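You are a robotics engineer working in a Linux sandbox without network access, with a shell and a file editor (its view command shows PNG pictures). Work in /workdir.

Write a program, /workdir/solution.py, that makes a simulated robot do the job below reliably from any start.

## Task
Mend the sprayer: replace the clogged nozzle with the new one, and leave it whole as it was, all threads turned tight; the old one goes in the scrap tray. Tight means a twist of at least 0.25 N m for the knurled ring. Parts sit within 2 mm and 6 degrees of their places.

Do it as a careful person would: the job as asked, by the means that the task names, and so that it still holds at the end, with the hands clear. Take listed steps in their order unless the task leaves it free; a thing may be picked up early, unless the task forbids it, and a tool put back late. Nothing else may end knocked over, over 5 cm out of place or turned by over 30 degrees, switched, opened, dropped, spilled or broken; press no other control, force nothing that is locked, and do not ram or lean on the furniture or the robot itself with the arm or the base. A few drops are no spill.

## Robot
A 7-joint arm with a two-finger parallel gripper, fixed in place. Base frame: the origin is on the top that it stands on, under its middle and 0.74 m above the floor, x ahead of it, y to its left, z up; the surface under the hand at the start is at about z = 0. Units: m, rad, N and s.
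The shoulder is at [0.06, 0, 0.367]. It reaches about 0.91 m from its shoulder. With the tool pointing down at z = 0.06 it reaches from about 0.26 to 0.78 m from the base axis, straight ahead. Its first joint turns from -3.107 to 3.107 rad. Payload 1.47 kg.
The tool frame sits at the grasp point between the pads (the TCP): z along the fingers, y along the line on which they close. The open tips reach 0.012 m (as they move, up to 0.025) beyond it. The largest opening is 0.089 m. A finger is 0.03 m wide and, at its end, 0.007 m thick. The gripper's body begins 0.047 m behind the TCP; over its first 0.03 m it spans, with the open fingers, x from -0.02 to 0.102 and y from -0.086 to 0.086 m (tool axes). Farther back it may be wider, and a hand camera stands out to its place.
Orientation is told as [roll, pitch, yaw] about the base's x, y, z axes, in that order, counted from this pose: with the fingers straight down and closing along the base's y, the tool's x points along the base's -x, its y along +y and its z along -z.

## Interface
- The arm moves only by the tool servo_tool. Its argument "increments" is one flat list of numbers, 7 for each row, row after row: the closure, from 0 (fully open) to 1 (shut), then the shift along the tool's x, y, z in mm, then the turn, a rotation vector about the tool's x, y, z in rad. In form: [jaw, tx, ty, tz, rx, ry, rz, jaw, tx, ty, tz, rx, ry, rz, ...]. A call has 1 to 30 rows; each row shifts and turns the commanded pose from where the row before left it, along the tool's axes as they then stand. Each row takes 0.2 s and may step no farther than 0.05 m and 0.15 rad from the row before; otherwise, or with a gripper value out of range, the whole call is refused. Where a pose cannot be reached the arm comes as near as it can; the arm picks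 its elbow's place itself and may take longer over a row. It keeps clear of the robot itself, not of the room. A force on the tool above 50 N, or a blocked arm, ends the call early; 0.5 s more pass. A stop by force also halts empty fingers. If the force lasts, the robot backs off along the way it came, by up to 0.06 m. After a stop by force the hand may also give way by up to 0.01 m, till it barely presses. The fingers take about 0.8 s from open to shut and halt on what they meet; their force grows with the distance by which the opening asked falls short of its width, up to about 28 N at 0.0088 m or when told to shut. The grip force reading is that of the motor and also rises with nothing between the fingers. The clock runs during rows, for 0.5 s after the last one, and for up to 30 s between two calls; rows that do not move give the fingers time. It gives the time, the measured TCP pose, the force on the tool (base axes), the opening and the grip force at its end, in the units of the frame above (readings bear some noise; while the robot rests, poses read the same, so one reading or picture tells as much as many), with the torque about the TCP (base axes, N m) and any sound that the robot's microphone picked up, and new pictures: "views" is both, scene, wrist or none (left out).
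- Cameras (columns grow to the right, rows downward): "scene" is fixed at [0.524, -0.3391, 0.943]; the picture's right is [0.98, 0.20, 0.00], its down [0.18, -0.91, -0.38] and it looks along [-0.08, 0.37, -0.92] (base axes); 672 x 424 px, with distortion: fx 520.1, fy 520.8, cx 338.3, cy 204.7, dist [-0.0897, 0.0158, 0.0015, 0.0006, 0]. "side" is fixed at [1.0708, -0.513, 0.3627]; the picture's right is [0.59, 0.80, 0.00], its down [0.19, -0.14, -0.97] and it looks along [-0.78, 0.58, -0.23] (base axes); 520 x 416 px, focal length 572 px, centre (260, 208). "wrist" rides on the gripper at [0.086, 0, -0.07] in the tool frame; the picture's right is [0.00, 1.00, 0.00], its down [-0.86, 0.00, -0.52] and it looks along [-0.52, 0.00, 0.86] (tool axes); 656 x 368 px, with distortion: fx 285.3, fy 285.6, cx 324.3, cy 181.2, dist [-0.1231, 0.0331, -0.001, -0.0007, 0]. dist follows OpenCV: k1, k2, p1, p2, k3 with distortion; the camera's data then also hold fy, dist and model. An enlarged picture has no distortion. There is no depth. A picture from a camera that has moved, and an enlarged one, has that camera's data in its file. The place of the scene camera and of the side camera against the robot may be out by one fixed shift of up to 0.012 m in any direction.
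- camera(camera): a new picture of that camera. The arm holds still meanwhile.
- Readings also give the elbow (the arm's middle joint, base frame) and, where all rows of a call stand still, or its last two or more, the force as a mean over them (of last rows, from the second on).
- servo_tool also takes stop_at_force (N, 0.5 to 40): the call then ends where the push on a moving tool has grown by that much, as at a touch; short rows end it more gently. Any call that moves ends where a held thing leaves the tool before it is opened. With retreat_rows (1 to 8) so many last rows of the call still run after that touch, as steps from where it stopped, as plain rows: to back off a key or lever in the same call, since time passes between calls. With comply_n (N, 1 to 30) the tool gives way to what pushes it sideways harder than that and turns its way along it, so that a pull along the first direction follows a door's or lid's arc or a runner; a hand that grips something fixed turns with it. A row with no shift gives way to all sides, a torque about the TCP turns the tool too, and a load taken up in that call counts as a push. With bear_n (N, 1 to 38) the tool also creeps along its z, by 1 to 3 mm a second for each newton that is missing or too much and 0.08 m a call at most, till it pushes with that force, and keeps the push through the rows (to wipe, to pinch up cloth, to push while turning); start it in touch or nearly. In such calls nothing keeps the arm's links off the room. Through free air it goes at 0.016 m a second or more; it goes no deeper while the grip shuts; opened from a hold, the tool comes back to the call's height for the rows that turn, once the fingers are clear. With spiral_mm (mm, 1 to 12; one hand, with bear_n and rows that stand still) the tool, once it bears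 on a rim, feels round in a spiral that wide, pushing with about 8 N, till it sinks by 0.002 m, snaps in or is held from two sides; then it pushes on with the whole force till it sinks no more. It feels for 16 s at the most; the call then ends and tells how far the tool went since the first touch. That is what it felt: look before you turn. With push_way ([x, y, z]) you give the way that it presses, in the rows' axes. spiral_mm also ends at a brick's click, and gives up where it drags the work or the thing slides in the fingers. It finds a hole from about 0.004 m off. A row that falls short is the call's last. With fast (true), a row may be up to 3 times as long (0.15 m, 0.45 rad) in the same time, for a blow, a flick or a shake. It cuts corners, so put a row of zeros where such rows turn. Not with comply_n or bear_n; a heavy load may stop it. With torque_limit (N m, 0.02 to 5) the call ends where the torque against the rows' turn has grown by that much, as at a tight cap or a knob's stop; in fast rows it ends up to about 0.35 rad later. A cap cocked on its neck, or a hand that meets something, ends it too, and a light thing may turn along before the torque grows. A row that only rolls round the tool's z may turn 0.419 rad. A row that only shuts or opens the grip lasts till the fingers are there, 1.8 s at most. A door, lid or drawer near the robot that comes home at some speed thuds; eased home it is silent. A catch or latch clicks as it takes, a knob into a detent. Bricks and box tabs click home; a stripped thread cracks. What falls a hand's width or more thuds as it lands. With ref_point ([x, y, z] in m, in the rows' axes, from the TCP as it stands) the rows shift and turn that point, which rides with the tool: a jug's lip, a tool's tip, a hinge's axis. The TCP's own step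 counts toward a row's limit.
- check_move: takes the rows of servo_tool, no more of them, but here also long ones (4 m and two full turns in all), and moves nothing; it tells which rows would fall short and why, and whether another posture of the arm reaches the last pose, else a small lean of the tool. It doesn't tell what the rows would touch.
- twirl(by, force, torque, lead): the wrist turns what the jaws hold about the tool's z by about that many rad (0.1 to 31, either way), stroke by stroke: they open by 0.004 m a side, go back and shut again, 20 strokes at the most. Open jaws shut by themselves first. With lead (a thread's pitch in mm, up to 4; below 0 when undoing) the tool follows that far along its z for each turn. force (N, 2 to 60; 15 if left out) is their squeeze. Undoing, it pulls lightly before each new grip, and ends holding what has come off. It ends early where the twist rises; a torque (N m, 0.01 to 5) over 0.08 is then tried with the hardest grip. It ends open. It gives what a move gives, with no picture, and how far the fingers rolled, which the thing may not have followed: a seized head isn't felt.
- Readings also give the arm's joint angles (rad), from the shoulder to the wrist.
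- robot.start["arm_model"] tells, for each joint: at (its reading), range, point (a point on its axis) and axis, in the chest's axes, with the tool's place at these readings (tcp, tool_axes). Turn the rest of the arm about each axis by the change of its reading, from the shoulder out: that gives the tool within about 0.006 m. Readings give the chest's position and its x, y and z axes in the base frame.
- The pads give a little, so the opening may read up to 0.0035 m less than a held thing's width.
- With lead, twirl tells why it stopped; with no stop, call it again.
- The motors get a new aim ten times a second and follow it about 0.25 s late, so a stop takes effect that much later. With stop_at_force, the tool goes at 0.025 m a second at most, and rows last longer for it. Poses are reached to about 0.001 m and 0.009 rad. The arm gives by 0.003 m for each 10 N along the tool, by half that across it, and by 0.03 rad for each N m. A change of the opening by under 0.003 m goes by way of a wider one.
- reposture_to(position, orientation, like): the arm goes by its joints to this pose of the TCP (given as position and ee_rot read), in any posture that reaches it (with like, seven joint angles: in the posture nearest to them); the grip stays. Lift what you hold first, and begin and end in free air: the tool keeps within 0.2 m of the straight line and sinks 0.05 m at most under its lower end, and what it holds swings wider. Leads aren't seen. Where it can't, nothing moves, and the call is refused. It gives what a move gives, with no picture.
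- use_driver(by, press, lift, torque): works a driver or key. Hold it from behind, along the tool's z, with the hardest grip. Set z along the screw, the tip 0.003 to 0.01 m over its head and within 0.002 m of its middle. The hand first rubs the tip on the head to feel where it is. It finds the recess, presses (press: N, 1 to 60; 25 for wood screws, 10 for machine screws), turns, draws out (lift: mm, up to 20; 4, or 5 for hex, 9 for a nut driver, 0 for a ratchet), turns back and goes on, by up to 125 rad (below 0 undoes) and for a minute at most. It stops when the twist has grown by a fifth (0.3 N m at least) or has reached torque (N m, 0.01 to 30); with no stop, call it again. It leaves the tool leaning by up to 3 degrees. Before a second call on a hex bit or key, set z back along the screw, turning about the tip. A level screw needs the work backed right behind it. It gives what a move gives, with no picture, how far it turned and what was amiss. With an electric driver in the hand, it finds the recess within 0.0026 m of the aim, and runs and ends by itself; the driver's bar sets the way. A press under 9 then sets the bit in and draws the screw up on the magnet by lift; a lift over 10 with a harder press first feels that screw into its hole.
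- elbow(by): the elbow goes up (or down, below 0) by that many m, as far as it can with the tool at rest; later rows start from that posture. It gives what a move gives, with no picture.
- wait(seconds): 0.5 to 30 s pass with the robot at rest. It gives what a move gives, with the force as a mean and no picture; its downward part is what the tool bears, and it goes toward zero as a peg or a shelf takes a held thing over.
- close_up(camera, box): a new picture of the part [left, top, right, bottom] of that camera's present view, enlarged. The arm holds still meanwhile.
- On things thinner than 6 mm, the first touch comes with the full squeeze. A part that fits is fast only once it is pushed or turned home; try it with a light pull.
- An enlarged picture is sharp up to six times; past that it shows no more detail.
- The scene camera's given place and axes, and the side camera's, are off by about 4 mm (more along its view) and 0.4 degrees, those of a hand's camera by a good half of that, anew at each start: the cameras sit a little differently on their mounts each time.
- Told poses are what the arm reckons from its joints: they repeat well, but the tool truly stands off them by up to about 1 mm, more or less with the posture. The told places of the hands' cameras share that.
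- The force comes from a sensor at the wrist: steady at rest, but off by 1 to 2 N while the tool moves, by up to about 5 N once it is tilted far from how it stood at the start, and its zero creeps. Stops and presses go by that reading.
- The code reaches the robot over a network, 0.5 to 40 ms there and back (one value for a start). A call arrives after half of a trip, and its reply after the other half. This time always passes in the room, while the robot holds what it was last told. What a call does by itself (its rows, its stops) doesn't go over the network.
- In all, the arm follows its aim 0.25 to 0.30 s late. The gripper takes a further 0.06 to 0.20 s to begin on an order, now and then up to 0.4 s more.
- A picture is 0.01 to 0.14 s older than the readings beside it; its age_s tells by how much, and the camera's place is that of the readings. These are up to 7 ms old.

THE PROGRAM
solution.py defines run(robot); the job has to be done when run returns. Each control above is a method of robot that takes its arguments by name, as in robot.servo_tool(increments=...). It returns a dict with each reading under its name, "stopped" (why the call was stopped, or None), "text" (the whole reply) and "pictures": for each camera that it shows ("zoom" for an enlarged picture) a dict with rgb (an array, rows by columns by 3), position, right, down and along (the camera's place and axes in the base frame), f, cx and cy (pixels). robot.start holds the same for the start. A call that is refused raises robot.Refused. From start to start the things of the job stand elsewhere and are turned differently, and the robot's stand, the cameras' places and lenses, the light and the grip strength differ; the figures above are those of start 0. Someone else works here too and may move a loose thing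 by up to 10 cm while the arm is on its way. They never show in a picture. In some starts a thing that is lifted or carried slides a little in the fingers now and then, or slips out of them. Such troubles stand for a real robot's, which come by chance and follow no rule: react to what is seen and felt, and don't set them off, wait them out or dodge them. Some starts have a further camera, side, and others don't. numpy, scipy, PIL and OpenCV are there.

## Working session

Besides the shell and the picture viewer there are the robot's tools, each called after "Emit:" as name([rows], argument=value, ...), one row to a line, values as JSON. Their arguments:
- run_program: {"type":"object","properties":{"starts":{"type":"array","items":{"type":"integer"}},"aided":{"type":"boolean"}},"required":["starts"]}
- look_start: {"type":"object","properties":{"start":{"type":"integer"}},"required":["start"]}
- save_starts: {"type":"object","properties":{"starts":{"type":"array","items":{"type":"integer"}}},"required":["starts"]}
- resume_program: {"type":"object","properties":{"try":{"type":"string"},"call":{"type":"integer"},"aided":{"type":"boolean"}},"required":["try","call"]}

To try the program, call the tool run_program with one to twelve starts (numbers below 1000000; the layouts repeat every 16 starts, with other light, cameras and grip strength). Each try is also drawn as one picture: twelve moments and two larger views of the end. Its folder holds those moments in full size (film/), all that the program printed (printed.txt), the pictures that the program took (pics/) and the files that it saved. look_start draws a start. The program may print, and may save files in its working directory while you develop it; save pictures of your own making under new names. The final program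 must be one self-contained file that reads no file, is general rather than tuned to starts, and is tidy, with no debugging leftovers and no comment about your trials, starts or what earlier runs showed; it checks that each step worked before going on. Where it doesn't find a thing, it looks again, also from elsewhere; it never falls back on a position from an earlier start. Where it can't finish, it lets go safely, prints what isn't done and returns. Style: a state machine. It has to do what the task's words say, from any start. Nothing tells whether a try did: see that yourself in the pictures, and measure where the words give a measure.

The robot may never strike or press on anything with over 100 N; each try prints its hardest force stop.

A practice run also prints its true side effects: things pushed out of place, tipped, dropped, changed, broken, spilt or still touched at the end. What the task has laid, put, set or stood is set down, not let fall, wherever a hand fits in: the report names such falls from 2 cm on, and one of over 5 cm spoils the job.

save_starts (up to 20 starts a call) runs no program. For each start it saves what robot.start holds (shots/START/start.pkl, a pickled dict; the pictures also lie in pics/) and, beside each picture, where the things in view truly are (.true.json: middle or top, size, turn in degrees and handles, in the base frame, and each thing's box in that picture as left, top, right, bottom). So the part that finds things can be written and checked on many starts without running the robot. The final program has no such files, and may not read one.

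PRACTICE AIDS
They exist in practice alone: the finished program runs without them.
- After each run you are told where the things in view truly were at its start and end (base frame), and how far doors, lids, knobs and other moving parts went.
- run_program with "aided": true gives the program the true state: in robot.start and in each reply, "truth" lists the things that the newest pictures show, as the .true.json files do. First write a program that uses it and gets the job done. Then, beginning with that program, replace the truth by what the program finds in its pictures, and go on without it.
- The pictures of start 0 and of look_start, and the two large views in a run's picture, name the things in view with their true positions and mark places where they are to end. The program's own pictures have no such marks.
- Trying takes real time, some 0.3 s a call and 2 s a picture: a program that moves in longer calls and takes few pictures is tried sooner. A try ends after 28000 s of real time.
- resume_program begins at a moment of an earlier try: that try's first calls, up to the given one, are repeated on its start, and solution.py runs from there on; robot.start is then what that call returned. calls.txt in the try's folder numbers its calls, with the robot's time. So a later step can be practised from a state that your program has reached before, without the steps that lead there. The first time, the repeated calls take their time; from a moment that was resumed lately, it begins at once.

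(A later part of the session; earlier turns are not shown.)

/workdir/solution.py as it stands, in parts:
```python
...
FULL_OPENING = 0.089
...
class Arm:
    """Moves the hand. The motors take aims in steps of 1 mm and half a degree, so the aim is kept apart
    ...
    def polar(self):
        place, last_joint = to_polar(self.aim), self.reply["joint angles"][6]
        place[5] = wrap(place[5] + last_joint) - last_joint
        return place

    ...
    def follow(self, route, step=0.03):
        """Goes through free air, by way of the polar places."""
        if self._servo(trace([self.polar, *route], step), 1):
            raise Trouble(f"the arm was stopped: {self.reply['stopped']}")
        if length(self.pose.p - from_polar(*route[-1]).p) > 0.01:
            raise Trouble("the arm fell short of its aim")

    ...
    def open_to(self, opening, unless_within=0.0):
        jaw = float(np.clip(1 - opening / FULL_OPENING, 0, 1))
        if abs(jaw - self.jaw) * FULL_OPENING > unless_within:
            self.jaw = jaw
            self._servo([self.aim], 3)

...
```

```bash
cd /workdir/runs; for r in 019_start* 024_start* 027_start*; do echo -n "${r/_start/_}: "; grep "twirl {'by': -31" $r/log.txt | sed -E "s/.* p\[[^,]*, [^,]*, 0\.([0-9]+)\].* j(7 |\[.* )(-?[0-9.]+)\]? (-?[0-9.]+) ?(.{0,9}).*/[z\1 j\3 \4 \5]/" | tr '\n' ' '; echo; done; sed -n '/#60 servo/,/#66 /p' 027_start35/log.txt | grep -E 'twirl|servo' | sed -E 's/r\[[^]]*\] //' | cut -c1-230
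```

```text
019_12: [z13 j-3.06 -16.249  ] [z1377 j-3.07 -9.425 it has co] 
019_14: [z1293 j-2.56 -15.376  ] [z1356 j-2.58 -9.425 it has co] 
019_16: [z1295 j-3.07 -16.424  ] [z1375 j-3.00 -10.472 it has co] 
019_20: [z1289 j-2.60 -15.725  ] [z1379 j-3.06 -10.123 it has co] 
019_26: [z1295 j-3.06 -16.424  ] [z1378 j-3.00 -15.708 it has co] 
019_6: [z1292 j-2.62 -15.551  ] [z1372 j-2.77 -12.741 it has co] 
019_7: [z1295 j-2.75 -15.551  ] [z1366 j-2.78 -12.566 it has co] 
019_8: [z1287 j-3.06 -13.107  ] [z1323 j-0.58 -13.998  ] [z1389 j-2.93 -6.807 it has co] 
024_32: [z1285 j-3.06 -13.282  ] [z1316 j-1.48 -10.821  ] [z1374 j-3.00 -4.887 it has co] 
024_34: [z128 j-2.78 -15.725  ] [z1346 j-2.81 -9.425 it has co] 
024_35: [z1292 j-2.60 -12.409  ] [z1369 j-2.64 -12.566 it has co] 
024_38: [z1289 j-3.05 -13.282  ] [z1378 j-3.00 -12.566 it has co] 
024_39: [z1302 j-3.06 -16.232  ] [z1324 j-1.06 -8.186  ] [z1384 j-2.99 -2.269 it has co] 
024_44: [z1287 j-3.06 -13.107  ] [z1356 j-3.07 -9.425 it has co] 
027_33: [z1281 j-3.1 -13.282  ] [z1342 j-3.0 -9.425 it has co] 
027_35: [z1291 j-2.6 -12.409  ] [z132 j-2.6 -12.566  ] [z1349 j0.9 -5.917  ] [z138 j-1.2 -8.046  ] [z1434 j-0.5 -11.711 the force] [z1357 j-2.7 -3.316 it has co] 
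027_37: [z1284 j-3.1 -13.107  ] [z131 j-0.5 -10.856  ] [z1379 j-3.0 -6.981 it has co] 
027_40: [z1294 j-3.1 -16.424  ] [z1366 j-3.0 -9.425 it has co] 
027_41: [z1281 j-2.6 -12.409  ] [z1316 j-2.6 -12.566  ] [z1375 j-2.6 -3.142 it has co] 
027_43: [z1293 j-3.1 -16.424  ] [z1313 j-0.5 -10.856  ] [z1411 j-3.0 -6.999 it has co] 
027_45: [z129 j-2.7 -15.725  ] [z1315 j0.1 -10.856  ] [z1363 j-2.7 -2.793 it has co] 
027_47: [z129 j-3.1 -13.282  ] [z1363 j-3.0 -9.425 it has co] 
      #60 servo17 {'stop_at_force': 6} t413 p[0.3744, 0.1247, 0.13] F[0.5, -0.2, -0.1] T0.0 op 0.0568/0.1 j[0.0, 0.0, 0.4, 2.7, -0.0, 0.4, 0.6]   
      #61 servo2  t414 p[0.3745, 0.1248, 0.1302] F[0.5, -0.1, -0.2] T0.0 op 0.0568/0.1 j[0.0, 0.0, 0.4, 2.7, -0.0, 0.4, 0.6]   
      #63 servo3  t416 p[0.3745, 0.1248, 0.1302] F[0.4, -0.1, 0.0] T0.0 op 0.0445/27.9 j[0.0, 0.0, 0.4, 2.7, -0.0, 0.4, 0.6]   
      #64 twirl {'by': -31, 'force': 60, 'lead': -1.5} t424 p[0.3741, 0.125, 0.1357] F[0.3, 0.0, -1.2] T0.0 op 0.0445/27.2 j[0.0, -0.0, 0.3, 2.7, 0.0, 0.4, -2.7] -3.316 it has come off its thread and is still held 
      #65 servo16 {'stop_at_force': 12} t428 p[0.3743, 0.1249, 0.1962] F[0.3, 0.1, -1.3] T0.0 op 0.0445/27.7 j[0.1, -0.2, 0.3, 2.7, 0.1, 0.7, -2.8]   
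      #67 servo7  t430 p[0.3853, 0.0573, 0.1961] F[0.7, 0.1, -1.0] T0.0 op 0.0445/27.5 j[-0.1, -0.3, 0.3, 2.7, 0.1, 0.7, -2.0]   
      #68 servo2  t432 p[0.3853, 0.0571, 0.1957] F[0.5, 0.3, -0.3] T0.0 op 0.0568/0.0 j[-0.1, -0.3, 0.3, 2.7, 0.1, 0.7, -2.0]   
      #69 servo3  t434 p[0.3852, 0.0571, 0.1956] F[0.6, 0.4, -0.3] T0.0 op 0.0/22.1 j[-0.1, -0.3, 0.3, 2.7, 0.1, 0.7, -2.0]   
      #70 servo3  t435 p[0.3851, 0.0572, 0.1959] F[0.6, 0.1, -0.3] T0.0 op 0.0119/0.0 j[-0.1, -0.3, 0.3, 2.7, 0.1, 0.7, -2.0]   
      #71 servo4  t437 p[0.3846, 0.0567, 0.2566] F[0.4, 0.1, -0.7] T0.01 op 0.0119/0.0 j[-0.1, -0.4, 0.3, 2.6, 0.2, 0.9, -2.0]   
      #73 servo10  t439 p[0.385, 0.0574, 0.1004] F[0.3, 0.1, -0.1] T0.0 op 0.0119/0.0 j[-0.2, 0.1, 0.4, 2.7, -0.1, 0.3, -1.5]   
      #74 servo3  t441 p[0.3854, 0.0575, 0.1002] F[0.7, -0.1, -0.3] T0.0 op 0.0605/0.1 j[-0.2, 0.1, 0.4, 2.7, -0.1, 0.3, -1.5]   
      #76 servo21  t446 p[0.3856, 0.0566, 0.32] F[0.4, -0.3, 1.0] T0.02 op 0.0605/0.1 j[-0.4, -0.9, 0.5, 2.8, 0.7, 0.8, -0.5]   
      #77 servo3  t448 p[0.3856, 0.0565, 0.3199] F[0.5, -0.4, 1.0] T0.03 op 0.0887/0.2 j[-0.4, -0.9, 0.5, 2.8, 0.7, 0.8, -0.5]   
      #80 servo3  t450 p[0.3856, 0.0565, 0.3199] F[0.4, -0.6, 1.1] T0.03 op 0.0598/0.0 j[-0.4, -0.9, 0.5, 2.8, 0.7, 0.8, -0.5]   
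      #81 servo26  t455 p[0.321, 0.1603, 0.1011] F[0.3, -0.1, 0.3] T-0.01 op 0.0598/0.0 j[0.1, 0.0, 0.5, 2.8, -0.1, 0.3, -1.8]   
      #84 servo16  t460 p[0.3761, -0.0757, 0.1004] F[0.4, -0.2, 0.0] T0.0 op 0.0598/0.1 j[-0.4, 0.1, 0.2, 2.8, -0.0, 0.3, -1.5]   
      #87 servo12  t463 p[0.3785, -0.068, 0.1007] F[0.6, 0.0, -0.2] T0.0 op 0.0598/0.1 j[-0.3, 0.1, 0.1, 2.8, -0.0, 0.3, -0.3]   
      #90 servo12  t466 p[0.3747, 0.1254, 0.2118] F[0.7, -0.1, -0.3] T0.01 op 0.0598/0.0 j[0.0, -0.3, 0.4, 2.7, 0.1, 0.7, -0.4]   
      #93 servo11  t469 p[0.3742, 0.1255, 0.2116] F[0.6, 0.1, -0.3] T0.0 op 0.0598/0.0 j[0.2, -0.3, 0.2, 2.7, 0.1, 0.7, -1.6]   
      #96 servo3  t471 p[0.3742, 0.1254, 0.2116] F[0.6, -0.1, -0.3] T0.0 op 0.0367/0.0 j[0.2, -0.3, 0.2, 2.7, 0.1, 0.7, -1.6]   
      #97 servo3  t472 p[0.3743, 0.1254, 0.2052] F[0.7, 0.4, 0.2] T0.0 op 0.0367/0.1 j[0.2, -0.2, 0.2, 2.7, 0.1, 0.7, -1.6]   
      #98 servo17 {'stop_at_force': 6} t476 p[0.3743, 0.1255, 0.1442] F[0.3, 0.1, 0.0] T0.0 op 0.0367/0.0 j[0.2, -0.0, 0.2, 2.7, 0.0, 0.5, -1.6]   
      #99 servo2  t477 p[0.3744, 0.1255, 0.1444] F[0.4, -0.1, -0.1] T0.0 op 0.0367/0.1 j[0.2, -0.0, 0.2, 2.7, 0.0, 0.5, -1.6]   
      #101 servo3  t479 p[0.3746, 0.1249, 0.1444] F[0.6, 0.2, -0.2] T0.0 op 0.0241/27.6 j[0.2, -0.0, 0.2, 2.7, 0.0, 0.5, -1.6]   
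      #102 servo16 {'stop_at_force': 12} t483 p[0.3749, 0.1254, 0.2044] F[0.6, 0.3, -0.5] T0.0 op 0.0241/27.8 j[0.2, -0.2, 0.2, 2.7, 0.1, 0.7, -1.6]   
      #104 servo11  t486 p[0.4797, -0.0198, 0.0902] F[0.4, 0.1, -0.5] T-0.01 op 0.0241/27.7 j[-0.0, 0.3, -0.0, 2.4, 0.0, 0.4, -1.7]   
      #105 servo2  t487 p[0.4795, -0.0198, 0.0903] F[0.6, 0.2, -0.4] T0.0 op 0.0364/0.2 j[-0.0, 0.3, -0.0, 2.4, 0.0, 0.4, -1.7]   
      #106 servo3  t489 p[0.4795, -0.0198, 0.0902] F[0.6, 0.2, -0.5] T0.0 op 0.0/22.8 j[-0.0, 0.3, -0.0, 2.4, 0.0, 0.4, -1.7]   
      #107 servo3  t490 p[0.4795, -0.0198, 0.0902] F[0.5, 0.3, -0.4] T0.0 op 0.0119/0.1 j[-0.0, 0.3, -0.0, 2.4, 0.0, 0.4, -1.7]   
      #108 servo4  t492 p[0.4804, -0.0195, 0.1503] F[0.5, 0.0, -0.4] T0.0 op 0.0119/0.1 j[-0.0, 0.2, -0.0, 2.4, 0.0, 0.6, -1.7]   
      #110 servo4  t493 p[0.4792, -0.0198, 0.0978] F[0.3, 0.3, -0.3] T0.0 op 0.0119/0.0 j[-0.0, 0.3, -0.0, 2.4, 0.0, 0.4, -1.6]   
      #111 servo3  t495 p[0.4793, -0.0197, 0.0979] F[0.4, 0.3, -0.2] T0.0 op 0.0605/0.1 j[-0.0, 0.3, -0.0, 2.4, 0.0, 0.4, -1.6]   
      #114 servo11  t498 p[0.4805, -0.0175, 0.0982] F[0.3, 0.1, -0.4] T0.0 op 0.0605/0.1 j[0.2, 0.3, -0.2, 2.4, 0.2, 0.4, -0.4]   
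      #117 servo12  t501 p[0.3751, 0.1254, 0.1944] F[0.3, -0.1, -0.4] T-0.01 op 0.0605/0.1 j[0.5, -0.2, -0.1, 2.7, -0.0, 0.7, -0.3]   
      #120 servo11  t504 p[0.3745, 0.1245, 0.1937] F[0.3, 0.1, -0.4] T-0.01 op 0.0605/0.1 j[0.6, -0.2, -0.2, 2.7, -0.1, 0.7, -1.5]   
      #123 servo3  t506 p[0.3744, 0.1245, 0.1936] F[0.4, 0.1, -0.3] T0.0 op 0.0425/0.1 j[0.6, -0.2, -0.2, 2.7, -0.1, 0.7, -1.5]   
      #124 servo3  t507 p[0.3745, 0.1243, 0.1904] F[0.5, 0.0, -0.3] T0.0 op 0.0425/0.1 j[0.6, -0.2, -0.2, 2.7, -0.1, 0.6, -1.4]   
      #125 servo16 {'stop_at_force': 6} t511 p[0.374, 0.1246, 0.1312] F[0.7, 0.2, -0.3] T0.0 op 0.0425/0.0 j[0.6, 0.0, -0.2, 2.7, -0.0, 0.4, -1.5]   
      #126 servo2  t512 p[0.375, 0.125, 0.1311] F[0.5, 0.3, -0.4] T-0.01 op 0.0425/0.1 j[0.6, 0.0, -0.2, 2.7, 0.0, 0.4, -1.5]   
      #128 servo3  t513 p[0.375, 0.125, 0.1311] F[0.5, 0.0, -0.4] T0.0 op 0.0292/28.0 j[0.6, 0.0, -0.2, 2.7, 0.0, 0.4, -1.5]   
      #129 servo16 {'stop_at_force': 12} t517 p[0.3748, 0.1245, 0.1909] F[0.3, 0.0, -0.5] T0.0 op 0.0292/28.2 j[0.6, -0.2, -0.2, 2.7, -0.1, 0.6, -1.4]   
      #131 servo10  t520 p[0.3796, 0.2399, 0.0863] F[0.5, 0.0, -0.3] T-0.01 op 0.0292/27.4 j[0.8, 0.3, -0.1, 2.5, 0.1, 0.3, -1.9]   
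      #133 servo13 {'stop_at_force': 5} t523 p[0.38, 0.2398, 0.0388] F[0.5, 0.0, -0.5] T0.0 op 0.0292/28.0 j[0.7, 0.5, -0.1, 2.5, 0.1, 0.2, -1.9]   
      #134 servo18 {'stop_at_force': 2.5} t526 p[0.38, 0.24, 0.0272] F[0.7, -0.1, 0.1] T0.0 op 0.0292/28.0 j[0.7, 0.5, -0.0, 2.5, 0.1, 0.2, -1.9]  stopped in row 12: the force on the tool changed by as much as was asked; the comma
      #135 servo3  t528 p[0.38, 0.24, 0.0272] F[0.7, -0.1, -0.3] T-0.01 op 0.0425/0.1 j[0.7, 0.5, -0.0, 2.5, 0.1, 0.2, -1.9]   
      #136 servo4  t529 p[0.3797, 0.2399, 0.0875] F[0.3, -0.1, -0.3] T-0.02 op 0.0425/0.2 j[0.7, 0.3, -0.1, 2.5, 0.1, 0.3, -1.9]   
      #138 servo4  t530 p[0.3798, 0.2406, 0.0905] F[0.6, 0.0, 0.1] T0.0 op 0.0425/0.0 j[0.8, 0.3, -0.1, 2.5, 0.1, 0.4, -1.6]   
      #139 servo3  t532 p[0.3798, 0.2406, 0.0905] F[0.7, 0.1, -0.1] T-0.01 op 0.0605/0.1 j[0.8, 0.3, -0.1, 2.5, 0.1, 0.4, -1.6]   
      #142 servo11  t535 p[0.3805, 0.239, 0.0893] F[0.5, 0.0, 0.0] T0.0 op 0.0605/0.1 j[1.0, 0.3, -0.4, 2.5, 0.3, 0.4, -0.6]   
      #145 servo10  t538 p[0.3752, 0.125, 0.1923] F[0.6, 0.0, -0.2] T-0.01 op 0.0605/0.1 j[1.0, -0.2, -0.6, 2.7, -0.2, 0.7, -0.1]   
      #146 servo8  t540 p[0.3753, 0.1253, 0.3801] F[0.6, 0.4, 0.2] T-0.01 op 0.0605/0.0 j[0.9, -0.5, -0.5, 2.3, -0.2, 1.3, -0.1]   
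      #148 servo8  t543 p[0.3748, 0.1255, 0.1922] F[0.5, 0.0, -0.4] T0.0 op 0.0605/0.1 j[0.4, -0.2, 0.0, 2.7, 0.0, 0.6, -0.3]   
      #151 servo11  t546 p[0.3748, 0.1256, 0.1934] F[0.5, 0.2, -0.4] T0.0 op 0.0605/0.1 j[0.2, -0.2, 0.2, 2.7, 0.1, 0.6, 0.9]   
      #154 servo3  t548 p[0.3748, 0.1256, 0.1934] F[0.4, 0.2, -0.4] T-0.01 op 0.0265/0.0 j[0.2, -0.2, 0.2, 2.7, 0.1, 0.6, 0.9]   
      #155 servo3  t550 p[0.3748, 0.1255, 0.1923] F[0.7, 0.2, -0.4] T0.0 op 0.0265/0.1 j[0.2, -0.2, 0.2, 2.7, 0.1, 0.7, 0.9]   
      #156 servo17 {'stop_at_force': 6} t553 p[0.3749, 0.1254, 0.1315] F[0.4, 0.3, -0.3] T0.0 op 0.0265/0.1 j[0.2, 0.0, 0.2, 2.7, 0.0, 0.4, 0.9]   
      #157 servo2  t554 p[0.3749, 0.1254, 0.1316] F[0.6, 0.2, -0.1] T0.0 op 0.0265/0.1 j[0.2, 0.0, 0.2, 2.7, 0.0, 0.4, 0.9]   
      #159 servo3  t556 p[0.3748, 0.1254, 0.1314] F[0.6, -0.1, -0.1] T0.0 op 0.0139/27.9 j[0.2, 0.0, 0.2, 2.7, 0.0, 0.4, 0.9]   
      #160 servo16 {'stop_at_force': 12} t560 p[0.3742, 0.1253, 0.192] F[0.2, 0.0, -0.6] T0.0 op 0.0139/28.0 j[0.2, -0.2, 0.2, 2.7, 0.1, 0.6, 0.9]   
      #161 servo19  t564 p[0.6553, 0.0847, 0.1994] F[0.4, 0.1, -0.6] T0.0 op 0.0139/27.6 j[-0.0, 0.6, 0.2, 1.6, -0.1, 0.9, -1.1]   
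      #164 servo6  t566 p[0.6551, 0.0882, 0.1088] F[0.6, 0.0, -1.2] T0.0 op 0.0139/27.6 j[-0.0, 0.7, 0.2, 1.7, -0.2, 0.8, -1.2]   
      #166 servo13 {'stop_at_force': 5} t570 p[0.6554, 0.088, 0.0608] F[0.5, 0.1, -0.8] T0.0 op 0.0139/28.0 j[0.0, 0.8, 0.2, 1.6, -0.2, 0.7, -1.2]   
      #167 servo18 {'stop_at_force': 2.5} t572 p[0.6551, 0.0877, 0.049] F[0.7, -0.1, -0.3] T0.0 op 0.0139/28.0 j[0.0, 0.9, 0.2, 1.6, -0.2, 0.7, -1.2]  stopped in row 12: the force on the tool changed by as much as was asked; the c
      #168 servo3  t574 p[0.6551, 0.0877, 0.0489] F[0.5, 0.0, -0.3] T0.0 op 0.0255/0.0 j[0.0, 0.9, 0.2, 1.6, -0.2, 0.7, -1.2]   
      #169 servo4  t575 p[0.6545, 0.0883, 0.1085] F[0.6, -0.2, -0.3] T0.0 op 0.0255/0.0 j[-0.0, 0.7, 0.2, 1.7, -0.2, 0.8, -1.2]   
      #171 servo3  t576 p[0.6558, 0.0875, 0.1094] F[0.7, -0.1, -0.3] T-0.01 op 0.0255/0.0 j[-0.0, 0.7, 0.2, 1.7, -0.2, 0.8, -1.1]   
      #172 servo3  t578 p[0.6558, 0.0876, 0.1103] F[0.5, -0.1, -0.3] T0.0 op 0.0595/0.1 j[-0.0, 0.7, 0.2, 1.7, -0.2, 0.8, -1.1]   
      #175 servo11  t581 p[0.6557, 0.088, 0.1108] F[0.2, 0.0, -0.3] T0.0 op 0.0595/0.1 j[0.2, 0.7, -0.1, 1.6, 0.1, 0.8, -0.0]   
      #178 servo10  t584 p[0.5289, 0.2542, 0.1056] F[0.5, 0.1, -0.2] T-0.01 op 0.0595/0.0 j[0.5, 0.6, 0.0, 2.0, -0.0, 0.6, 0.0]   
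      #181 servo11  t587 p[0.5269, 0.2508, 0.1065] F[1.1, -0.2, -0.1] T0.0 op 0.0595/0.0 j[0.2, 0.6, 0.3, 2.0, -0.3, 0.6, -1.1]   
      #184 servo3  t589 p[0.5271, 0.2508, 0.1066] F[0.9, -0.1, -0.2] T0.0 op 0.0255/0.1 j[0.2, 0.6, 0.3, 2.0, -0.3, 0.6, -1.1]   
      #185 servo9  t592 p[0.527, 0.2511, 0.1063] F[0.3, -0.1, -0.5] T-0.01 op 0.0255/0.1 j[0.4, 0.5, 0.1, 2.0, -0.1, 0.6, -0.2]   
      #186 servo17 {'stop_at_force': 6} t596 p[0.527, 0.2511, 0.045] F[0.5, 0.0, -0.6] T0.0 op 0.0255/0.1 j[0.4, 0.7, 0.1, 2.0, -0.1, 0.5, -0.2]   
      #187 servo2  t597 p[0.527, 0.251, 0.0451] F[0.3, 0.1, -0.6] T-0.01 op 0.0255/0.0 j[0.4, 0.7, 0.1, 2.0, -0.1, 0.5, -0.2]   
      #189 servo3  t598 p[0.527, 0.251, 0.0451] F[0.3, -0.2, -0.6] T-0.01 op 0.0139/28.1 j[0.4, 0.7, 0.1, 2.0, -0.1, 0.5, -0.2]   
      #190 servo16 {'stop_at_force': 12} t602 p[0.5268, 0.2514, 0.1056] F[0.5, 0.4, -1.0] T-0.01 op 0.0139/28.1 j[0.4, 0.5, 0.1, 2.0, -0.1, 0.6, -0.2]   
      #192 servo11  t605 p[0.3747, 0.1252, 0.1906] F[0.9, 0.1, -0.9] T-0.01 op 0.0139/27.6 j[0.3, -0.2, 0.1, 2.7, 0.0, 0.6, -0.4]   
      #194 servo13 {'stop_at_force': 5} t608 p[0.3749, 0.1256, 0.1462] F[0.5, -0.2, -0.5] T0.0 op 0.0139/27.9 j[0.3, -0.0, 0.1, 2.7, 0.0, 0.5, -0.4]   
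      #195 servo2  t609 p[0.3749, 0.1256, 0.146] F[0.5, -0.1, -0.6] T0.0 op 0.0139/27.6 j[0.3, -0.0, 0.1, 2.7, 0.0, 0.5, -0.4]   
      #196 servo10 {'stop_at_force': 4} t612 p[0.3751, 0.1256, 0.131] F[0.6, 0.0, 0.2] T0.0 op 0.0139/27.8 j[0.3, 0.0, 0.1, 2.7, 0.0, 0.4, -0.4]  stopped in row 10: the force on the tool changed by as much as was asked; the comman
      #197 servo3  t613 p[0.3751, 0.1256, 0.131] F[0.6, -0.1, -0.3] T0.0 op 0.0255/0.0 j[0.3, 0.0, 0.1, 2.7, 0.0, 0.4, -0.4]   
      #198 servo4  t615 p[0.3755, 0.1255, 0.1911] F[0.5, 0.1, -0.8] T0.0 op 0.0255/0.1 j[0.3, -0.2, 0.1, 2.7, 0.0, 0.6, -0.4]   
      #200 servo3  t616 p[0.3754, 0.1256, 0.1921] F[0.7, 0.0, -0.3] T0.0 op 0.0255/0.1 j[0.3, -0.2, 0.1, 2.7, 0.0, 0.7, -0.3]   
      #201 servo3  t618 p[0.3754, 0.1256, 0.1921] F[0.7, 0.0, -0.3] T0.0 op 0.0595/0.0 j[0.3, -0.2, 0.1, 2.7, 0.0, 0.7, -0.3]   
      #204 servo11  t620 p[0.3751, 0.1255, 0.1929] F[0.5, 0.2, -0.3] T0.0 op 0.0595/0.2 j[0.4, -0.2, -0.0, 2.7, -0.0, 0.7, -1.5]   
      #207 servo10  t623 p[0.3802, 0.2405, 0.0909] F[0.3, 0.2, -0.1] T0.0 op 0.0595/0.0 j[0.6, 0.3, 0.1, 2.5, -0.1, 0.4, -1.5]   
      #210 servo11  t626 p[0.3802, 0.2402, 0.0893] F[0.2, -0.1, -0.6] T0.0 op 0.0595/0.0 j[0.8, 0.3, -0.2, 2.5, 0.2, 0.4, -0.4]   
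      #213 servo3  t628 p[0.3801, 0.2402, 0.0893] F[0.2, -0.2, -0.6] T0.0 op 0.0428/0.0 j[0.8, 0.3, -0.2, 2.5, 0.2, 0.4, -0.4]   
      #214 servo3  t630 p[0.3802, 0.2401, 0.0871] F[0.8, 0.0, -0.3] T0.0 op 0.0428/0.0 j[0.8, 0.3, -0.2, 2.5, 0.1, 0.3, -0.4]   
      #215 servo17 {'stop_at_force': 6} t633 p[0.3801, 0.2399, 0.0265] F[0.7, -0.1, -0.3] T-0.01 op 0.0428/0.1 j[0.8, 0.5, -0.1, 2.5, 0.2, 0.2, -0.4]   
      #216 servo2  t634 p[0.38, 0.2398, 0.0265] F[0.7, -0.1, -0.4] T-0.01 op 0.0428/0.1 j[0.8, 0.5, -0.1, 2.5, 0.2, 0.2, -0.4]   
      #218 servo3  t636 p[0.38, 0.2398, 0.0265] F[0.6, -0.1, -0.3] T-0.01 op 0.0292/28.0 j[0.8, 0.5, -0.1, 2.5, 0.2, 0.2, -0.4]   
      #219 servo16 {'stop_at_force': 12} t640 p[0.3799, 0.2402, 0.0859] F[0.7, 0.0, -0.4] T0.0 op 0.0292/27.8 j[0.8, 0.3, -0.2, 2.5, 0.1, 0.3, -0.4]   
      #221 servo10  t643 p[0.3744, 0.1246, 0.1896] F[0.9, 0.2, -0.6] T-0.01 op 0.0292/27.8 j[0.7, -0.2, -0.3, 2.7, -0.1, 0.6, -0.6]   
      #223 servo11 {'stop_at_force': 5} t646 p[0.3742, 0.1245, 0.1526] F[0.6, 0.0, -0.7] T0.0 op 0.0292/27.9 j[0.7, -0.1, -0.3, 2.7, -0.1, 0.5, -0.6]   
      #224 servo2  t646 p[0.3744, 0.1246, 0.1528] F[0.8, 0.0, -0.5] T0.0 op 0.0292/27.6 j[0.7, -0.1, -0.3, 2.7, -0.1, 0.5, -0.6]   
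< truncated lines 120-135 >
      #254 servo12  t684 p[0.4142, 0.0132, 0.0982] F[0.7, 0.0, -0.4] T0.0 op 0.0605/0.0 j[0.3, 0.2, -0.3, 2.7, 0.1, 0.3, 0.5]   
      #257 servo3  t687 p[0.4143, 0.0132, 0.0981] F[0.8, -0.1, -0.3] T0.0 op 0.0371/0.0 j[0.3, 0.2, -0.3, 2.7, 0.1, 0.3, 0.5]   
      #258 servo3  t688 p[0.4145, 0.0131, 0.0913] F[0.4, 0.1, -0.6] T0.0 op 0.0371/0.0 j[0.3, 0.2, -0.2, 2.7, 0.2, 0.3, 0.5]   
      #259 servo16 {'stop_at_force': 6} t692 p[0.415, 0.0129, 0.0317] F[0.9, 0.1, -0.2] T0.0 op 0.0371/0.1 j[0.2, 0.4, -0.1, 2.6, 0.3, 0.1, 0.3]   
      #260 servo2  t693 p[0.4148, 0.0129, 0.0316] F[1.0, 0.2, -0.1] T0.0 op 0.0371/0.0 j[0.2, 0.4, -0.1, 2.6, 0.3, 0.1, 0.3]   
      #262 servo3  t694 p[0.4147, 0.0128, 0.0316] F[0.9, 0.1, -0.4] T0.0 op 0.0248/27.7 j[0.2, 0.4, -0.1, 2.6, 0.3, 0.1, 0.3]   
      #263 servo12  t698 p[0.4149, 0.0129, 0.0795] F[0.7, 0.2, -0.4] T0.0 op 0.0248/28.1 j[0.3, 0.2, -0.2, 2.7, 0.2, 0.3, 0.4]   
      #264 servo2  t699 p[0.4151, 0.013, 0.0795] F[0.8, 0.0, -0.4] T-0.01 op 0.0367/0.0 j[0.3, 0.2, -0.2, 2.7, 0.2, 0.3, 0.4]   
      #265 servo3  t700 p[0.4151, 0.013, 0.0795] F[1.0, 0.0, -0.3] T-0.01 op 0.0/23.4 j[0.3, 0.2, -0.2, 2.7, 0.2, 0.3, 0.4]   
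      #266 servo3  t702 p[0.4151, 0.013, 0.0794] F[0.8, 0.0, -0.4] T-0.01 op 0.0119/0.1 j[0.3, 0.2, -0.2, 2.7, 0.2, 0.3, 0.4]   
      #267 servo4  t703 p[0.4147, 0.0129, 0.1396] F[0.9, 0.1, -0.4] T-0.01 op 0.0119/0.3 j[0.3, 0.0, -0.3, 2.7, 0.0, 0.5, 0.6]   
      #269 servo4  t704 p[0.415, 0.0128, 0.098] F[0.6, -0.1, -0.2] T0.0 op 0.0119/0.1 j[0.3, 0.2, -0.3, 2.7, 0.1, 0.3, 0.5]   
      #270 servo3  t706 p[0.4149, 0.0128, 0.098] F[0.6, 0.0, -0.4] T0.0 op 0.0595/0.1 j[0.3, 0.2, -0.3, 2.7, 0.1, 0.3, 0.5]   
      #273 servo11  t709 p[0.4167, 0.0127, 0.0986] F[0.7, 0.1, -0.4] T-0.01 op 0.0595/0.2 j[0.1, 0.2, -0.1, 2.7, 0.0, 0.3, -0.7]   
      #276 servo3  t712 p[0.4167, 0.0127, 0.0986] F[0.6, 0.2, -0.5] T-0.01 op 0.0367/0.0 j[0.1, 0.2, -0.1, 2.7, 0.0, 0.3, -0.7]   
      #277 servo3  t713 p[0.4164, 0.0124, 0.0907] F[0.6, 0.2, -0.3] T-0.01 op 0.0367/0.1 j[0.1, 0.2, -0.0, 2.7, 0.0, 0.3, -0.7]   
      #278 servo16 {'stop_at_force': 6} t716 p[0.4163, 0.0117, 0.0308] F[0.7, 0.1, -0.1] T-0.01 op 0.0367/0.0 j[0.1, 0.4, -0.0, 2.6, 0.1, 0.1, -0.8]   
      #279 servo2  t717 p[0.4163, 0.0117, 0.0307] F[0.7, -0.1, -0.1] T-0.01 op 0.0367/0.1 j[0.1, 0.4, -0.0, 2.6, 0.1, 0.1, -0.8]   
      #281 servo3  t719 p[0.4163, 0.0117, 0.0307] F[0.7, 0.1, -0.2] T-0.01 op 0.0248/28.2 j[0.1, 0.4, -0.0, 2.6, 0.1, 0.1, -0.8]   
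      #282 servo16 {'stop_at_force': 12} t723 p[0.4162, 0.0119, 0.0908] F[0.9, 0.3, -0.2] T0.0 op 0.0248/28.2 j[0.2, 0.2, -0.1, 2.7, 0.1, 0.3, -0.7]   
      #284 servo30  t730 p[0.3754, 0.1255, 0.2047] F[0.5, 0.0, 0.0] T0.0 op 0.0248/27.9 j[0.0, -0.2, 0.4, 2.7, 0.1, 0.7, 2.4]   
      #286 servo13 {'stop_at_force': 5} t733 p[0.3753, 0.1257, 0.158] F[0.7, 0.2, -0.3] T0.0 op 0.0248/28.0 j[-0.0, -0.1, 0.4, 2.7, 0.1, 0.5, 2.4]   
      #287 servo2  t734 p[0.3752, 0.1257, 0.1577] F[0.6, 0.4, -0.3] T0.0 op 0.0248/28.5 j[-0.0, -0.1, 0.4, 2.7, 0.1, 0.5, 2.4]   
      #288 servo9 {'stop_at_force': 4} t737 p[0.3751, 0.1258, 0.1447] F[0.5, 0.5, 0.1] T0.0 op 0.0248/27.8 j[-0.0, -0.0, 0.4, 2.7, 0.0, 0.5, 2.4]  stopped in row 9: the force on the tool changed by as much as was asked; the comman
      #289 servo3  t738 p[0.3751, 0.1258, 0.1447] F[0.6, 0.4, -0.1] T0.0 op 0.0367/0.1 j[-0.0, -0.0, 0.4, 2.7, 0.0, 0.5, 2.4]   
      #290 servo4  t740 p[0.3751, 0.1259, 0.2045] F[0.8, 0.1, -0.1] T0.0 op 0.0367/0.0 j[-0.0, -0.2, 0.4, 2.7, 0.1, 0.7, 2.4]   
      #292 servo9  t742 p[0.3744, 0.1258, 0.2121] F[0.4, 0.3, -0.5] T-0.01 op 0.0367/0.0 j[0.1, -0.3, 0.3, 2.7, 0.1, 0.7, 1.5]   
      #293 servo3  t744 p[0.3744, 0.1257, 0.212] F[0.5, 0.3, -0.3] T-0.01 op 0.0598/0.1 j[0.1, -0.3, 0.3, 2.7, 0.1, 0.7, 1.5]   
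      #296 servo11  t747 p[0.3754, 0.1253, 0.2124] F[0.6, 0.1, -0.2] T-0.01 op 0.0598/0.1 j[0.3, -0.3, 0.1, 2.7, 0.0, 0.7, 0.3]   
      #299 servo12  t750 p[0.3783, -0.0681, 0.0997] F[0.9, 0.1, -0.1] T0.0 op 0.0598/0.0 j[-0.1, 0.1, -0.1, 2.8, 0.1, 0.3, 0.3]   
      #302 servo11  t753 p[0.3786, -0.0672, 0.1008] F[1.0, 0.0, -0.4] T-0.01 op 0.0598/0.0 j[0.1, 0.1, -0.3, 2.8, 0.1, 0.3, 1.5]   
      #305 servo18  t758 p[0.4168, -0.0578, 0.0831] F[0.5, 0.7, -1.2] T0.04 op 0.0598/0.0 j[-0.1, 0.5, -0.0, 2.2, -0.2, 1.0, -0.2]   
      #306 servo3  t759 p[0.4168, -0.0578, 0.0831] F[0.5, 0.6, -1.3] T0.02 op 0.0561/0.0 j[-0.1, 0.5, -0.0, 2.2, -0.2, 1.0, -0.2]   
      #307 servo17 {'stop_at_force': 6} t763 p[0.3873, -0.0646, 0.03] F[0.7, 0.6, -1.4] T0.02 op 0.0561/0.0 j[-0.1, 0.6, -0.0, 2.3, -0.2, 0.8, -0.2]   
      #308 servo2  t764 p[0.3874, -0.0646, 0.03] F[0.7, 0.7, -1.7] T0.03 op 0.0561/0.1 j[-0.1, 0.6, -0.0, 2.3, -0.2, 0.8, -0.2]   
      #309 servo2  t765 p[0.3875, -0.0655, 0.0308] F[0.5, 0.7, -1.7] T0.03 op 0.0561/0.0 j[-0.1, 0.6, -0.0, 2.3, -0.2, 0.8, -0.2]   
      #311 servo3  t767 p[0.3876, -0.0654, 0.0308] F[0.6, 0.9, -1.6] T0.05 op 0.0445/27.5 j[-0.1, 0.6, -0.0, 2.3, -0.2, 0.8, -0.2]   
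      #312 servo16 {'stop_at_force': 12} t771 p[0.388, -0.0656, 0.0908] F[0.6, 0.6, -2.9] T0.03 op 0.0445/27.9 j[-0.1, 0.4, -0.0, 2.3, -0.2, 1.0, -0.2]   
      #314 servo13  t775 p[0.4259, -0.0553, 0.0911] F[0.2, 0.4, -3.0] T0.01 op 0.0445/27.5 j[0.5, 0.6, -0.3, 2.1, -0.4, 1.1, 1.6]   
      #315 servo2  t776 p[0.4259, -0.0546, 0.0918] F[-0.4, 0.1, -1.8] T0.03 op 0.0561/0.0 j[0.5, 0.6, -0.3, 2.1, -0.4, 1.1, 1.6]   
      #316 servo3  t778 p[0.4258, -0.0547, 0.0917] F[-0.1, -0.2, -1.8] T-0.01 op 0.0/22.1 j[0.5, 0.6, -0.3, 2.1, -0.4, 1.1, 1.6]   
      #317 servo3  t779 p[0.4258, -0.0547, 0.0917] F[0.0, -0.2, -1.9] T-0.02 op 0.0119/0.0 j[0.5, 0.6, -0.3, 2.1, -0.4, 1.1, 1.6]   
      #318 servo5  t781 p[0.4542, -0.0214, 0.1324] F[-0.2, 0.2, -2.1] T0.02 op 0.0119/0.0 j[0.5, 0.6, -0.3, 1.9, -0.3, 1.3, 1.6]   
      #320 servo10  t784 p[0.4258, -0.0549, 0.1005] F[0.9, 0.4, -0.2] T0.0 op 0.0119/0.0 j[0.2, 0.2, -0.3, 2.6, 0.2, 0.3, 1.1]   
      #321 servo3  t785 p[0.4258, -0.0548, 0.1005] F[0.7, 0.3, -0.5] T0.0 op 0.0595/0.1 j[0.2, 0.2, -0.3, 2.6, 0.2, 0.3, 1.1]   
      #324 servo12  t789 p[0.4039, -0.0756, 0.1003] F[1.1, 0.4, -0.2] T0.0 op 0.0595/0.1 j[-0.1, 0.2, -0.2, 2.7, 0.1, 0.3, -0.0]   
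      #327 servo17  t793 p[0.384, -0.1085, 0.0829] F[1.6, 0.5, 0.9] T0.07 op 0.0595/0.2 j[-0.4, 0.3, -0.2, 2.6, 1.2, 0.6, 0.5]   
      #328 servo3  t794 p[0.384, -0.1084, 0.0828] F[1.6, 0.4, 1.2] T0.09 op 0.0564/0.1 j[-0.4, 0.3, -0.2, 2.6, 1.2, 0.6, 0.5]   
      #329 servo17 {'stop_at_force': 6} t798 p[0.399, -0.083, 0.0312] F[1.2, 0.5, 1.1] T0.06 op 0.0564/0.1 j[-0.3, 0.5, -0.1, 2.5, 1.4, 0.6, 0.3]   
      #330 servo2  t799 p[0.399, -0.0831, 0.0313] F[1.1, 0.6, 1.2] T0.05 op 0.0564/0.0 j[-0.3, 0.5, -0.1, 2.5, 1.4, 0.6, 0.3]   
      #332 servo3  t801 p[0.399, -0.0831, 0.0312] F[1.3, 0.4, 1.3] T0.07 op 0.0445/27.7 j[-0.3, 0.5, -0.1, 2.5, 1.4, 0.6, 0.3]   
      #333 servo16 {'stop_at_force': 12} t805 p[0.3993, -0.0838, 0.0923] F[0.9, 0.5, -0.4] T0.04 op 0.0445/27.6 j[-0.3, 0.2, -0.1, 2.6, 1.2, 0.6, 0.6]   
      #335 servo15  t809 p[0.4485, -0.0466, 0.0914] F[-0.3, 0.0, -3.0] T0.04 op 0.0445/27.4 j[0.8, 0.9, -0.6, 1.9, -0.3, 1.2, 2.5]   
      #337 servo14 {'stop_at_force': 5} t812 p[0.4488, -0.0469, 0.0432] F[-0.2, -0.2, -3.1] T0.01 op 0.0445/27.8 j[0.7, 1.0, -0.5, 1.9, -0.3, 1.2, 2.6]   
      #338 servo18 {'stop_at_force': 2.5} t816 p[0.4484, -0.0473, 0.0301] F[0.0, -0.4, -2.0] T-0.03 op 0.0445/27.8 j[0.7, 1.0, -0.5, 1.8, -0.3, 1.2, 2.6]  stopped in row 14: the force on the tool changed by as much as was asked; t
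      #339 servo3  t817 p[0.4484, -0.0473, 0.0301] F[-0.1, -0.2, -2.3] T0.0 op 0.0568/0.1 j[0.7, 1.0, -0.5, 1.8, -0.3, 1.2, 2.6]   
      #340 servo5  t819 p[0.4744, -0.0019, 0.0602] F[-0.2, 0.1, -2.2] T0.02 op 0.0568/0.1 j[0.8, 1.0, -0.5, 1.7, -0.2, 1.3, 2.5]   
      #342 servo13  t822 p[0.4408, -0.0607, 0.1056] F[0.7, 0.1, -0.1] T0.0 op 0.0568/0.0 j[0.2, 0.2, -0.3, 2.6, 0.2, 0.4, 1.4]   
      #343 servo3  t824 p[0.4408, -0.0607, 0.1056] F[0.7, 0.1, -0.3] T0.0 op 0.0598/0.1 j[0.2, 0.2, -0.3, 2.6, 0.2, 0.4, 1.4]   
      #346 servo11  t826 p[0.4391, -0.0606, 0.108] F[0.7, 0.2, -0.2] T-0.01 op 0.0598/0.1 j[0.0, 0.2, -0.2, 2.6, 0.1, 0.4, 0.3]   
      #349 servo19  t832 p[0.4058, -0.1177, 0.0609] F[1.2, 1.1, 2.0] T0.08 op 0.0598/0.0 j[-1.0, 0.6, 0.1, 2.3, 1.1, 1.0, -2.9]   
      #350 servo3  t833 p[0.4058, -0.1176, 0.0609] F[1.4, 1.1, 2.0] T0.1 op 0.0568/0.1 j[-1.0, 0.6, 0.1, 2.3, 1.1, 1.0, -2.9]   
      #351 servo17 {'stop_at_force': 6} t837 p[0.4318, -0.0727, 0.03] F[1.5, 0.7, 1.8] T0.12 op 0.0568/0.0 j[-0.9, 0.7, 0.2, 2.3, 1.3, 0.9, -3.0]   
      #352 servo2  t838 p[0.4328, -0.0723, 0.0312] F[1.4, 0.7, 1.9] T0.12 op 0.0568/0.1 j[-0.9, 0.7, 0.2, 2.3, 1.3, 0.9, -3.0]   
      #353 servo2  t839 p[0.4319, -0.0726, 0.0312] F[1.4, 0.9, 2.0] T0.11 op 0.0568/0.1 j[-0.9, 0.7, 0.2, 2.3, 1.3, 0.9, -3.0]   
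      #355 servo3  t840 p[0.4319, -0.0726, 0.0312] F[1.2, 1.0, 2.2] T0.09 op 0.0449/27.6 j[-0.9, 0.7, 0.2, 2.3, 1.3, 0.9, -3.0]   
      #356 servo16 {'stop_at_force': 12} t844 p[0.4321, -0.0722, 0.091] F[1.6, 1.0, 0.8] T0.13 op 0.0449/28.4 j[-0.9, 0.5, 0.2, 2.4, 1.2, 1.0, -2.9]   
      #358 servo15  t848 p[0.3847, -0.013, 0.0898] F[0.2, 0.2, -2.4] T0.0 op 0.0449/27.8 j[0.3, 0.3, -0.1, 2.4, -0.5, 0.8, -0.4]   
      #360 servo14 {'stop_at_force': 5} t852 p[0.385, -0.0131, 0.0419] F[0.1, 0.0, -2.4] T-0.01 op 0.0449/27.5 j[0.3, 0.5, -0.1, 2.4, -0.5, 0.7, -0.4]   
      #361 servo18 {'stop_at_force': 2.5} t855 p[0.3854, -0.0123, 0.0289] F[-0.3, 0.0, -0.8] T0.0 op 0.0449/27.8 j[0.3, 0.5, -0.1, 2.4, -0.5, 0.7, -0.3]  stopped in row 13: the force on the tool changed by as much as was asked; th
      #362 servo3  t856 p[0.3854, -0.0123, 0.0289] F[-0.1, 0.1, -1.1] T0.01 op 0.0561/0.0 j[0.3, 0.5, -0.1, 2.4, -0.5, 0.7, -0.3]   
      #363 servo5  t858 p[0.4015, 0.0125, 0.0809] F[0.4, -0.3, -1.4] T-0.03 op 0.0561/0.1 j[0.3, 0.4, -0.1, 2.4, -0.4, 0.8, -0.4]   
      #365 servo7  t860 p[0.3805, -0.0195, 0.1004] F[0.6, -0.1, 0.2] T0.0 op 0.0561/0.0 j[0.0, 0.1, -0.1, 2.8, 0.0, 0.3, -0.9]   
      #366 servo3  t861 p[0.3805, -0.0194, 0.1003] F[0.6, 0.2, 0.1] T0.01 op 0.0598/0.0 j[0.0, 0.1, -0.1, 2.8, 0.0, 0.3, -0.9]   
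      #369 servo11  t864 p[0.3801, -0.0213, 0.1002] F[0.6, 0.2, -0.1] T0.0 op 0.0598/0.0 j[0.1, 0.1, -0.2, 2.8, 0.1, 0.3, 0.3]   
      #372 servo3  t866 p[0.3801, -0.021, 0.0949] F[0.6, 0.2, 0.1] T0.0 op 0.0605/0.1 j[0.1, 0.1, -0.2, 2.8, 0.1, 0.3, 0.2]   
      #373 servo3  t867 p[0.38, -0.021, 0.0948] F[0.5, 0.2, 0.0] T0.01 op 0.0564/0.0 j[0.1, 0.1, -0.2, 2.8, 0.1, 0.3, 0.2]   
      #374 servo16 {'stop_at_force': 6} t871 p[0.3794, -0.0206, 0.035] F[0.6, 0.2, 0.0] T0.0 op 0.0561/0.1 j[0.0, 0.4, -0.0, 2.7, 0.2, 0.0, 0.1]   
      #375 servo2  t872 p[0.3794, -0.0206, 0.0352] F[0.5, 0.3, -0.1] T0.0 op 0.0561/0.1 j[0.0, 0.4, -0.0, 2.7, 0.2, 0.0, 0.1]   
      #377 servo3  t873 p[0.3794, -0.0206, 0.0352] F[0.8, 0.1, 0.3] T0.01 op 0.0449/27.4 j[0.0, 0.4, -0.0, 2.7, 0.2, 0.0, 0.1]   
      #378 servo16 {'stop_at_force': 12} t877 p[0.38, -0.0207, 0.0951] F[0.3, 0.1, -1.1] T0.01 op 0.0449/28.2 j[0.1, 0.1, -0.2, 2.8, 0.1, 0.3, 0.2]   
      #380 servo11  t880 p[0.375, 0.1252, 0.192] F[0.7, 0.2, -1.2] T0.0 op 0.0449/27.3 j[0.4, -0.2, 0.0, 2.7, 0.0, 0.7, 0.1]   
      #382 servo13 {'stop_at_force': 5} t883 p[0.3747, 0.1251, 0.145] F[0.9, 0.0, -1.3] T0.0 op 0.0449/27.8 j[0.4, -0.0, 0.0, 2.7, 0.0, 0.5, 0.1]   
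      #383 servo2  t884 p[0.3748, 0.1252, 0.1451] F[0.8, 0.1, -1.1] T0.0 op 0.0449/27.7 j[0.4, -0.0, 0.0, 2.7, 0.0, 0.5, 0.1]   
      #384 servo9 {'stop_at_force': 4} t887 p[0.3741, 0.1251, 0.1312] F[0.7, 0.5, 0.0] T0.0 op 0.0449/27.9 j[0.4, 0.0, 0.0, 2.7, -0.0, 0.4, 0.1]  stopped in row 9: the force on the tool changed by as much as was asked; the command
      #385 servo3  t888 p[0.3741, 0.1251, 0.1311] F[0.8, 0.3, -0.2] T0.0 op 0.0564/0.1 j[0.4, 0.0, 0.0, 2.7, -0.0, 0.4, 0.1]   
      #386 servo4  t889 p[0.3747, 0.1253, 0.1913] F[0.4, 0.4, -0.1] T0.0 op 0.0564/0.0 j[0.4, -0.2, 0.0, 2.7, 0.0, 0.7, 0.1]   
      #388 servo3  t891 p[0.375, 0.125, 0.1964] F[0.4, 0.1, -0.4] T0.0 op 0.0564/0.0 j[0.4, -0.2, 0.0, 2.7, 0.0, 0.7, -0.0]   
      #389 servo3  t892 p[0.375, 0.125, 0.1964] F[0.4, 0.4, -0.4] T0.0 op 0.0605/0.1 j[0.4, -0.2, 0.0, 2.7, 0.0, 0.7, 0.0]   
      #392 servo11  t895 p[0.3747, 0.1253, 0.1967] F[0.6, 0.4, -0.3] T0.0 op 0.0605/0.1 j[0.5, -0.2, -0.1, 2.7, -0.1, 0.7, -1.2]   
      #395 servo3  t896 p[0.3745, 0.1251, 0.1911] F[1.0, 0.1, -0.2] T0.0 op 0.0605/0.1 j[0.5, -0.2, -0.1, 2.7, -0.0, 0.6, -1.2]   
      #396 servo3  t898 p[0.3744, 0.1251, 0.1911] F[1.0, 0.2, 0.2] T0.0 op 0.0564/0.1 j[0.5, -0.2, -0.1, 2.7, -0.0, 0.6, -1.2]   
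      #397 servo17 {'stop_at_force': 6} t902 p[0.3751, 0.1255, 0.1303] F[0.6, 0.4, -0.4] T0.0 op 0.0564/0.1 j[0.5, 0.0, -0.1, 2.7, 0.0, 0.4, -1.2]   
      #398 servo2  t902 p[0.3751, 0.1254, 0.1304] F[0.6, 0.1, -0.4] T0.0 op 0.0564/0.0 j[0.5, 0.0, -0.1, 2.7, 0.0, 0.4, -1.2]   
      #400 twirl {'by': 31, 'force': 20, 'lead': 1.5, 'torque': 0.4} t969 p[0.3747, 0.1248, 0.1261] F[0.4, 0.1, -0.5] T0.0 op 0.0673/0.1 j[0.3, 0.0, 0.1, 2.7, 0.0, 0.4, 2.6] 19.548  
      #401 twirl {'by': 31, 'force': 20, 'lead': 1.5, 'torque': 0.4} t996 p[0.3748, 0.1248, 0.1256] F[0.3, 0.0, -0.2] T0.0 op 0.0666/0.1 j[0.3, 0.0, 0.1, 2.7, -0.0, 0.4, 1.8] 2.531 the twist at the wrist rose to the torque asked f
      #402 servo3  t997 p[0.3748, 0.1248, 0.1256] F[0.3, -0.1, -0.2] T0.0 op 0.0598/0.0 j[0.3, 0.0, 0.1, 2.7, -0.0, 0.4, 1.8]   
      #403 servo4  t999 p[0.3746, 0.125, 0.1854] F[0.6, 0.1, -0.7] T0.0 op 0.0598/0.0 j[0.3, -0.2, 0.1, 2.7, 0.0, 0.6, 1.8]   
      #405 servo4  t1000 p[0.3743, 0.125, 0.1912] F[0.6, -0.2, -0.4] T0.0 op 0.0598/0.0 j[0.3, -0.2, 0.1, 2.7, 0.0, 0.6, 1.5]   
      #408 servo11  t1003 p[0.3743, 0.1252, 0.1916] F[0.6, 0.4, -0.2] T0.0 op 0.0598/0.0 j[0.4, -0.2, -0.0, 2.7, -0.0, 0.6, 0.3]   
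      #411 servo3  t1005 p[0.3753, 0.1254, 0.2126] F[0.8, -0.1, -0.3] T0.0 op 0.0598/0.0 j[0.4, -0.3, -0.0, 2.7, -0.0, 0.7, 0.3]   
      #414 servo11  t1008 p[0.3753, 0.1254, 0.2122] F[0.7, 0.0, -0.4] T0.0 op 0.0598/0.1 j[0.2, -0.3, 0.1, 2.7, 0.1, 0.7, 1.5]   
      #416 servo24  t1014 p[0.6552, 0.0886, 0.2001] F[0.6, 0.1, -0.3] T0.0 op 0.0598/0.0 j[0.0, 0.6, 0.1, 1.6, -0.1, 1.0, -1.1]   
      #417 servo3  t1015 p[0.6552, 0.0887, 0.2001] F[0.4, 0.3, -0.3] T0.0 op 0.0887/0.1 j[0.0, 0.6, 0.1, 1.6, -0.1, 1.0, -1.1]   
      #420 servo3  t1017 p[0.6552, 0.0887, 0.2001] F[0.4, 0.2, -0.3] T0.0 op 0.0598/0.1 j[0.0, 0.6, 0.1, 1.6, -0.1, 1.0, -1.1]   
      #421 servo6  t1019 p[0.655, 0.0871, 0.1097] F[0.8, 0.1, -0.1] T0.01 op 0.0598/0.0 j[0.0, 0.7, 0.1, 1.7, -0.1, 0.8, -1.2]   
      #424 servo11  t1022 p[0.656, 0.0874, 0.1105] F[0.7, 0.0, -0.7] T0.0 op 0.0598/0.0 j[0.2, 0.7, -0.1, 1.7, 0.1, 0.8, -0.1]   
      #426 servo9  t1025 p[0.6553, 0.0876, 0.2603] F[0.6, -0.1, -0.6] T0.0 op 0.0598/0.0 j[0.2, 0.5, -0.1, 1.6, 0.1, 1.1, -0.0]   
```

```bash
cd /workdir
cat > dev/e16.py <<'E'

@logged
def run(robot):
    arm = Arm(robot); arm.jaw = 1 - arm.opening / FULL_OPENING
    def S(t):
        r = arm.reply; print('! %s z%.1f F%s T%.2f j7 %.2f' % (t, r['position'][2] * 1000, r['contact_force'], r['wrist_torque'][2], r['joint angles'][6]))
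    def ring():
        r = robot.camera(camera='wrist'); return [(t['centre'][2], t['yaw']) for t in r['truth'] if t['name'] == 'knurled ring']
    print('!', ring())
    arm.follow([np.r_[arm.polar[:5], -2.5]]); S('wound')
    arm.open_to(0); S('shut')
    for k in range(12):
        arm.reply = robot.servo_tool(increments=[1, 0, 0, -0.1, 0, 0, -0.4] + [1, 0, 0, 0, 0, 0, 0] * 2); S('turn')
        if k % 3 == 2:
            arm.reply = robot.servo_tool(increments=[1, 0, 0, -2, 0, 0, 0] + [1, 0, 0, 0, 0, 0, 0] * 2); S('  pull %s' % ring())
            arm.reply = robot.servo_tool(increments=[1, 0, 0, 2, 0, 0, 0] + [1, 0, 0, 0, 0, 0, 0] * 2)
E
cat src/*.py dev/rec.py dev/e16.py | sed 's/\[-900:\]/[-2000:]/' > solution.py
```

```text
(no output)
```

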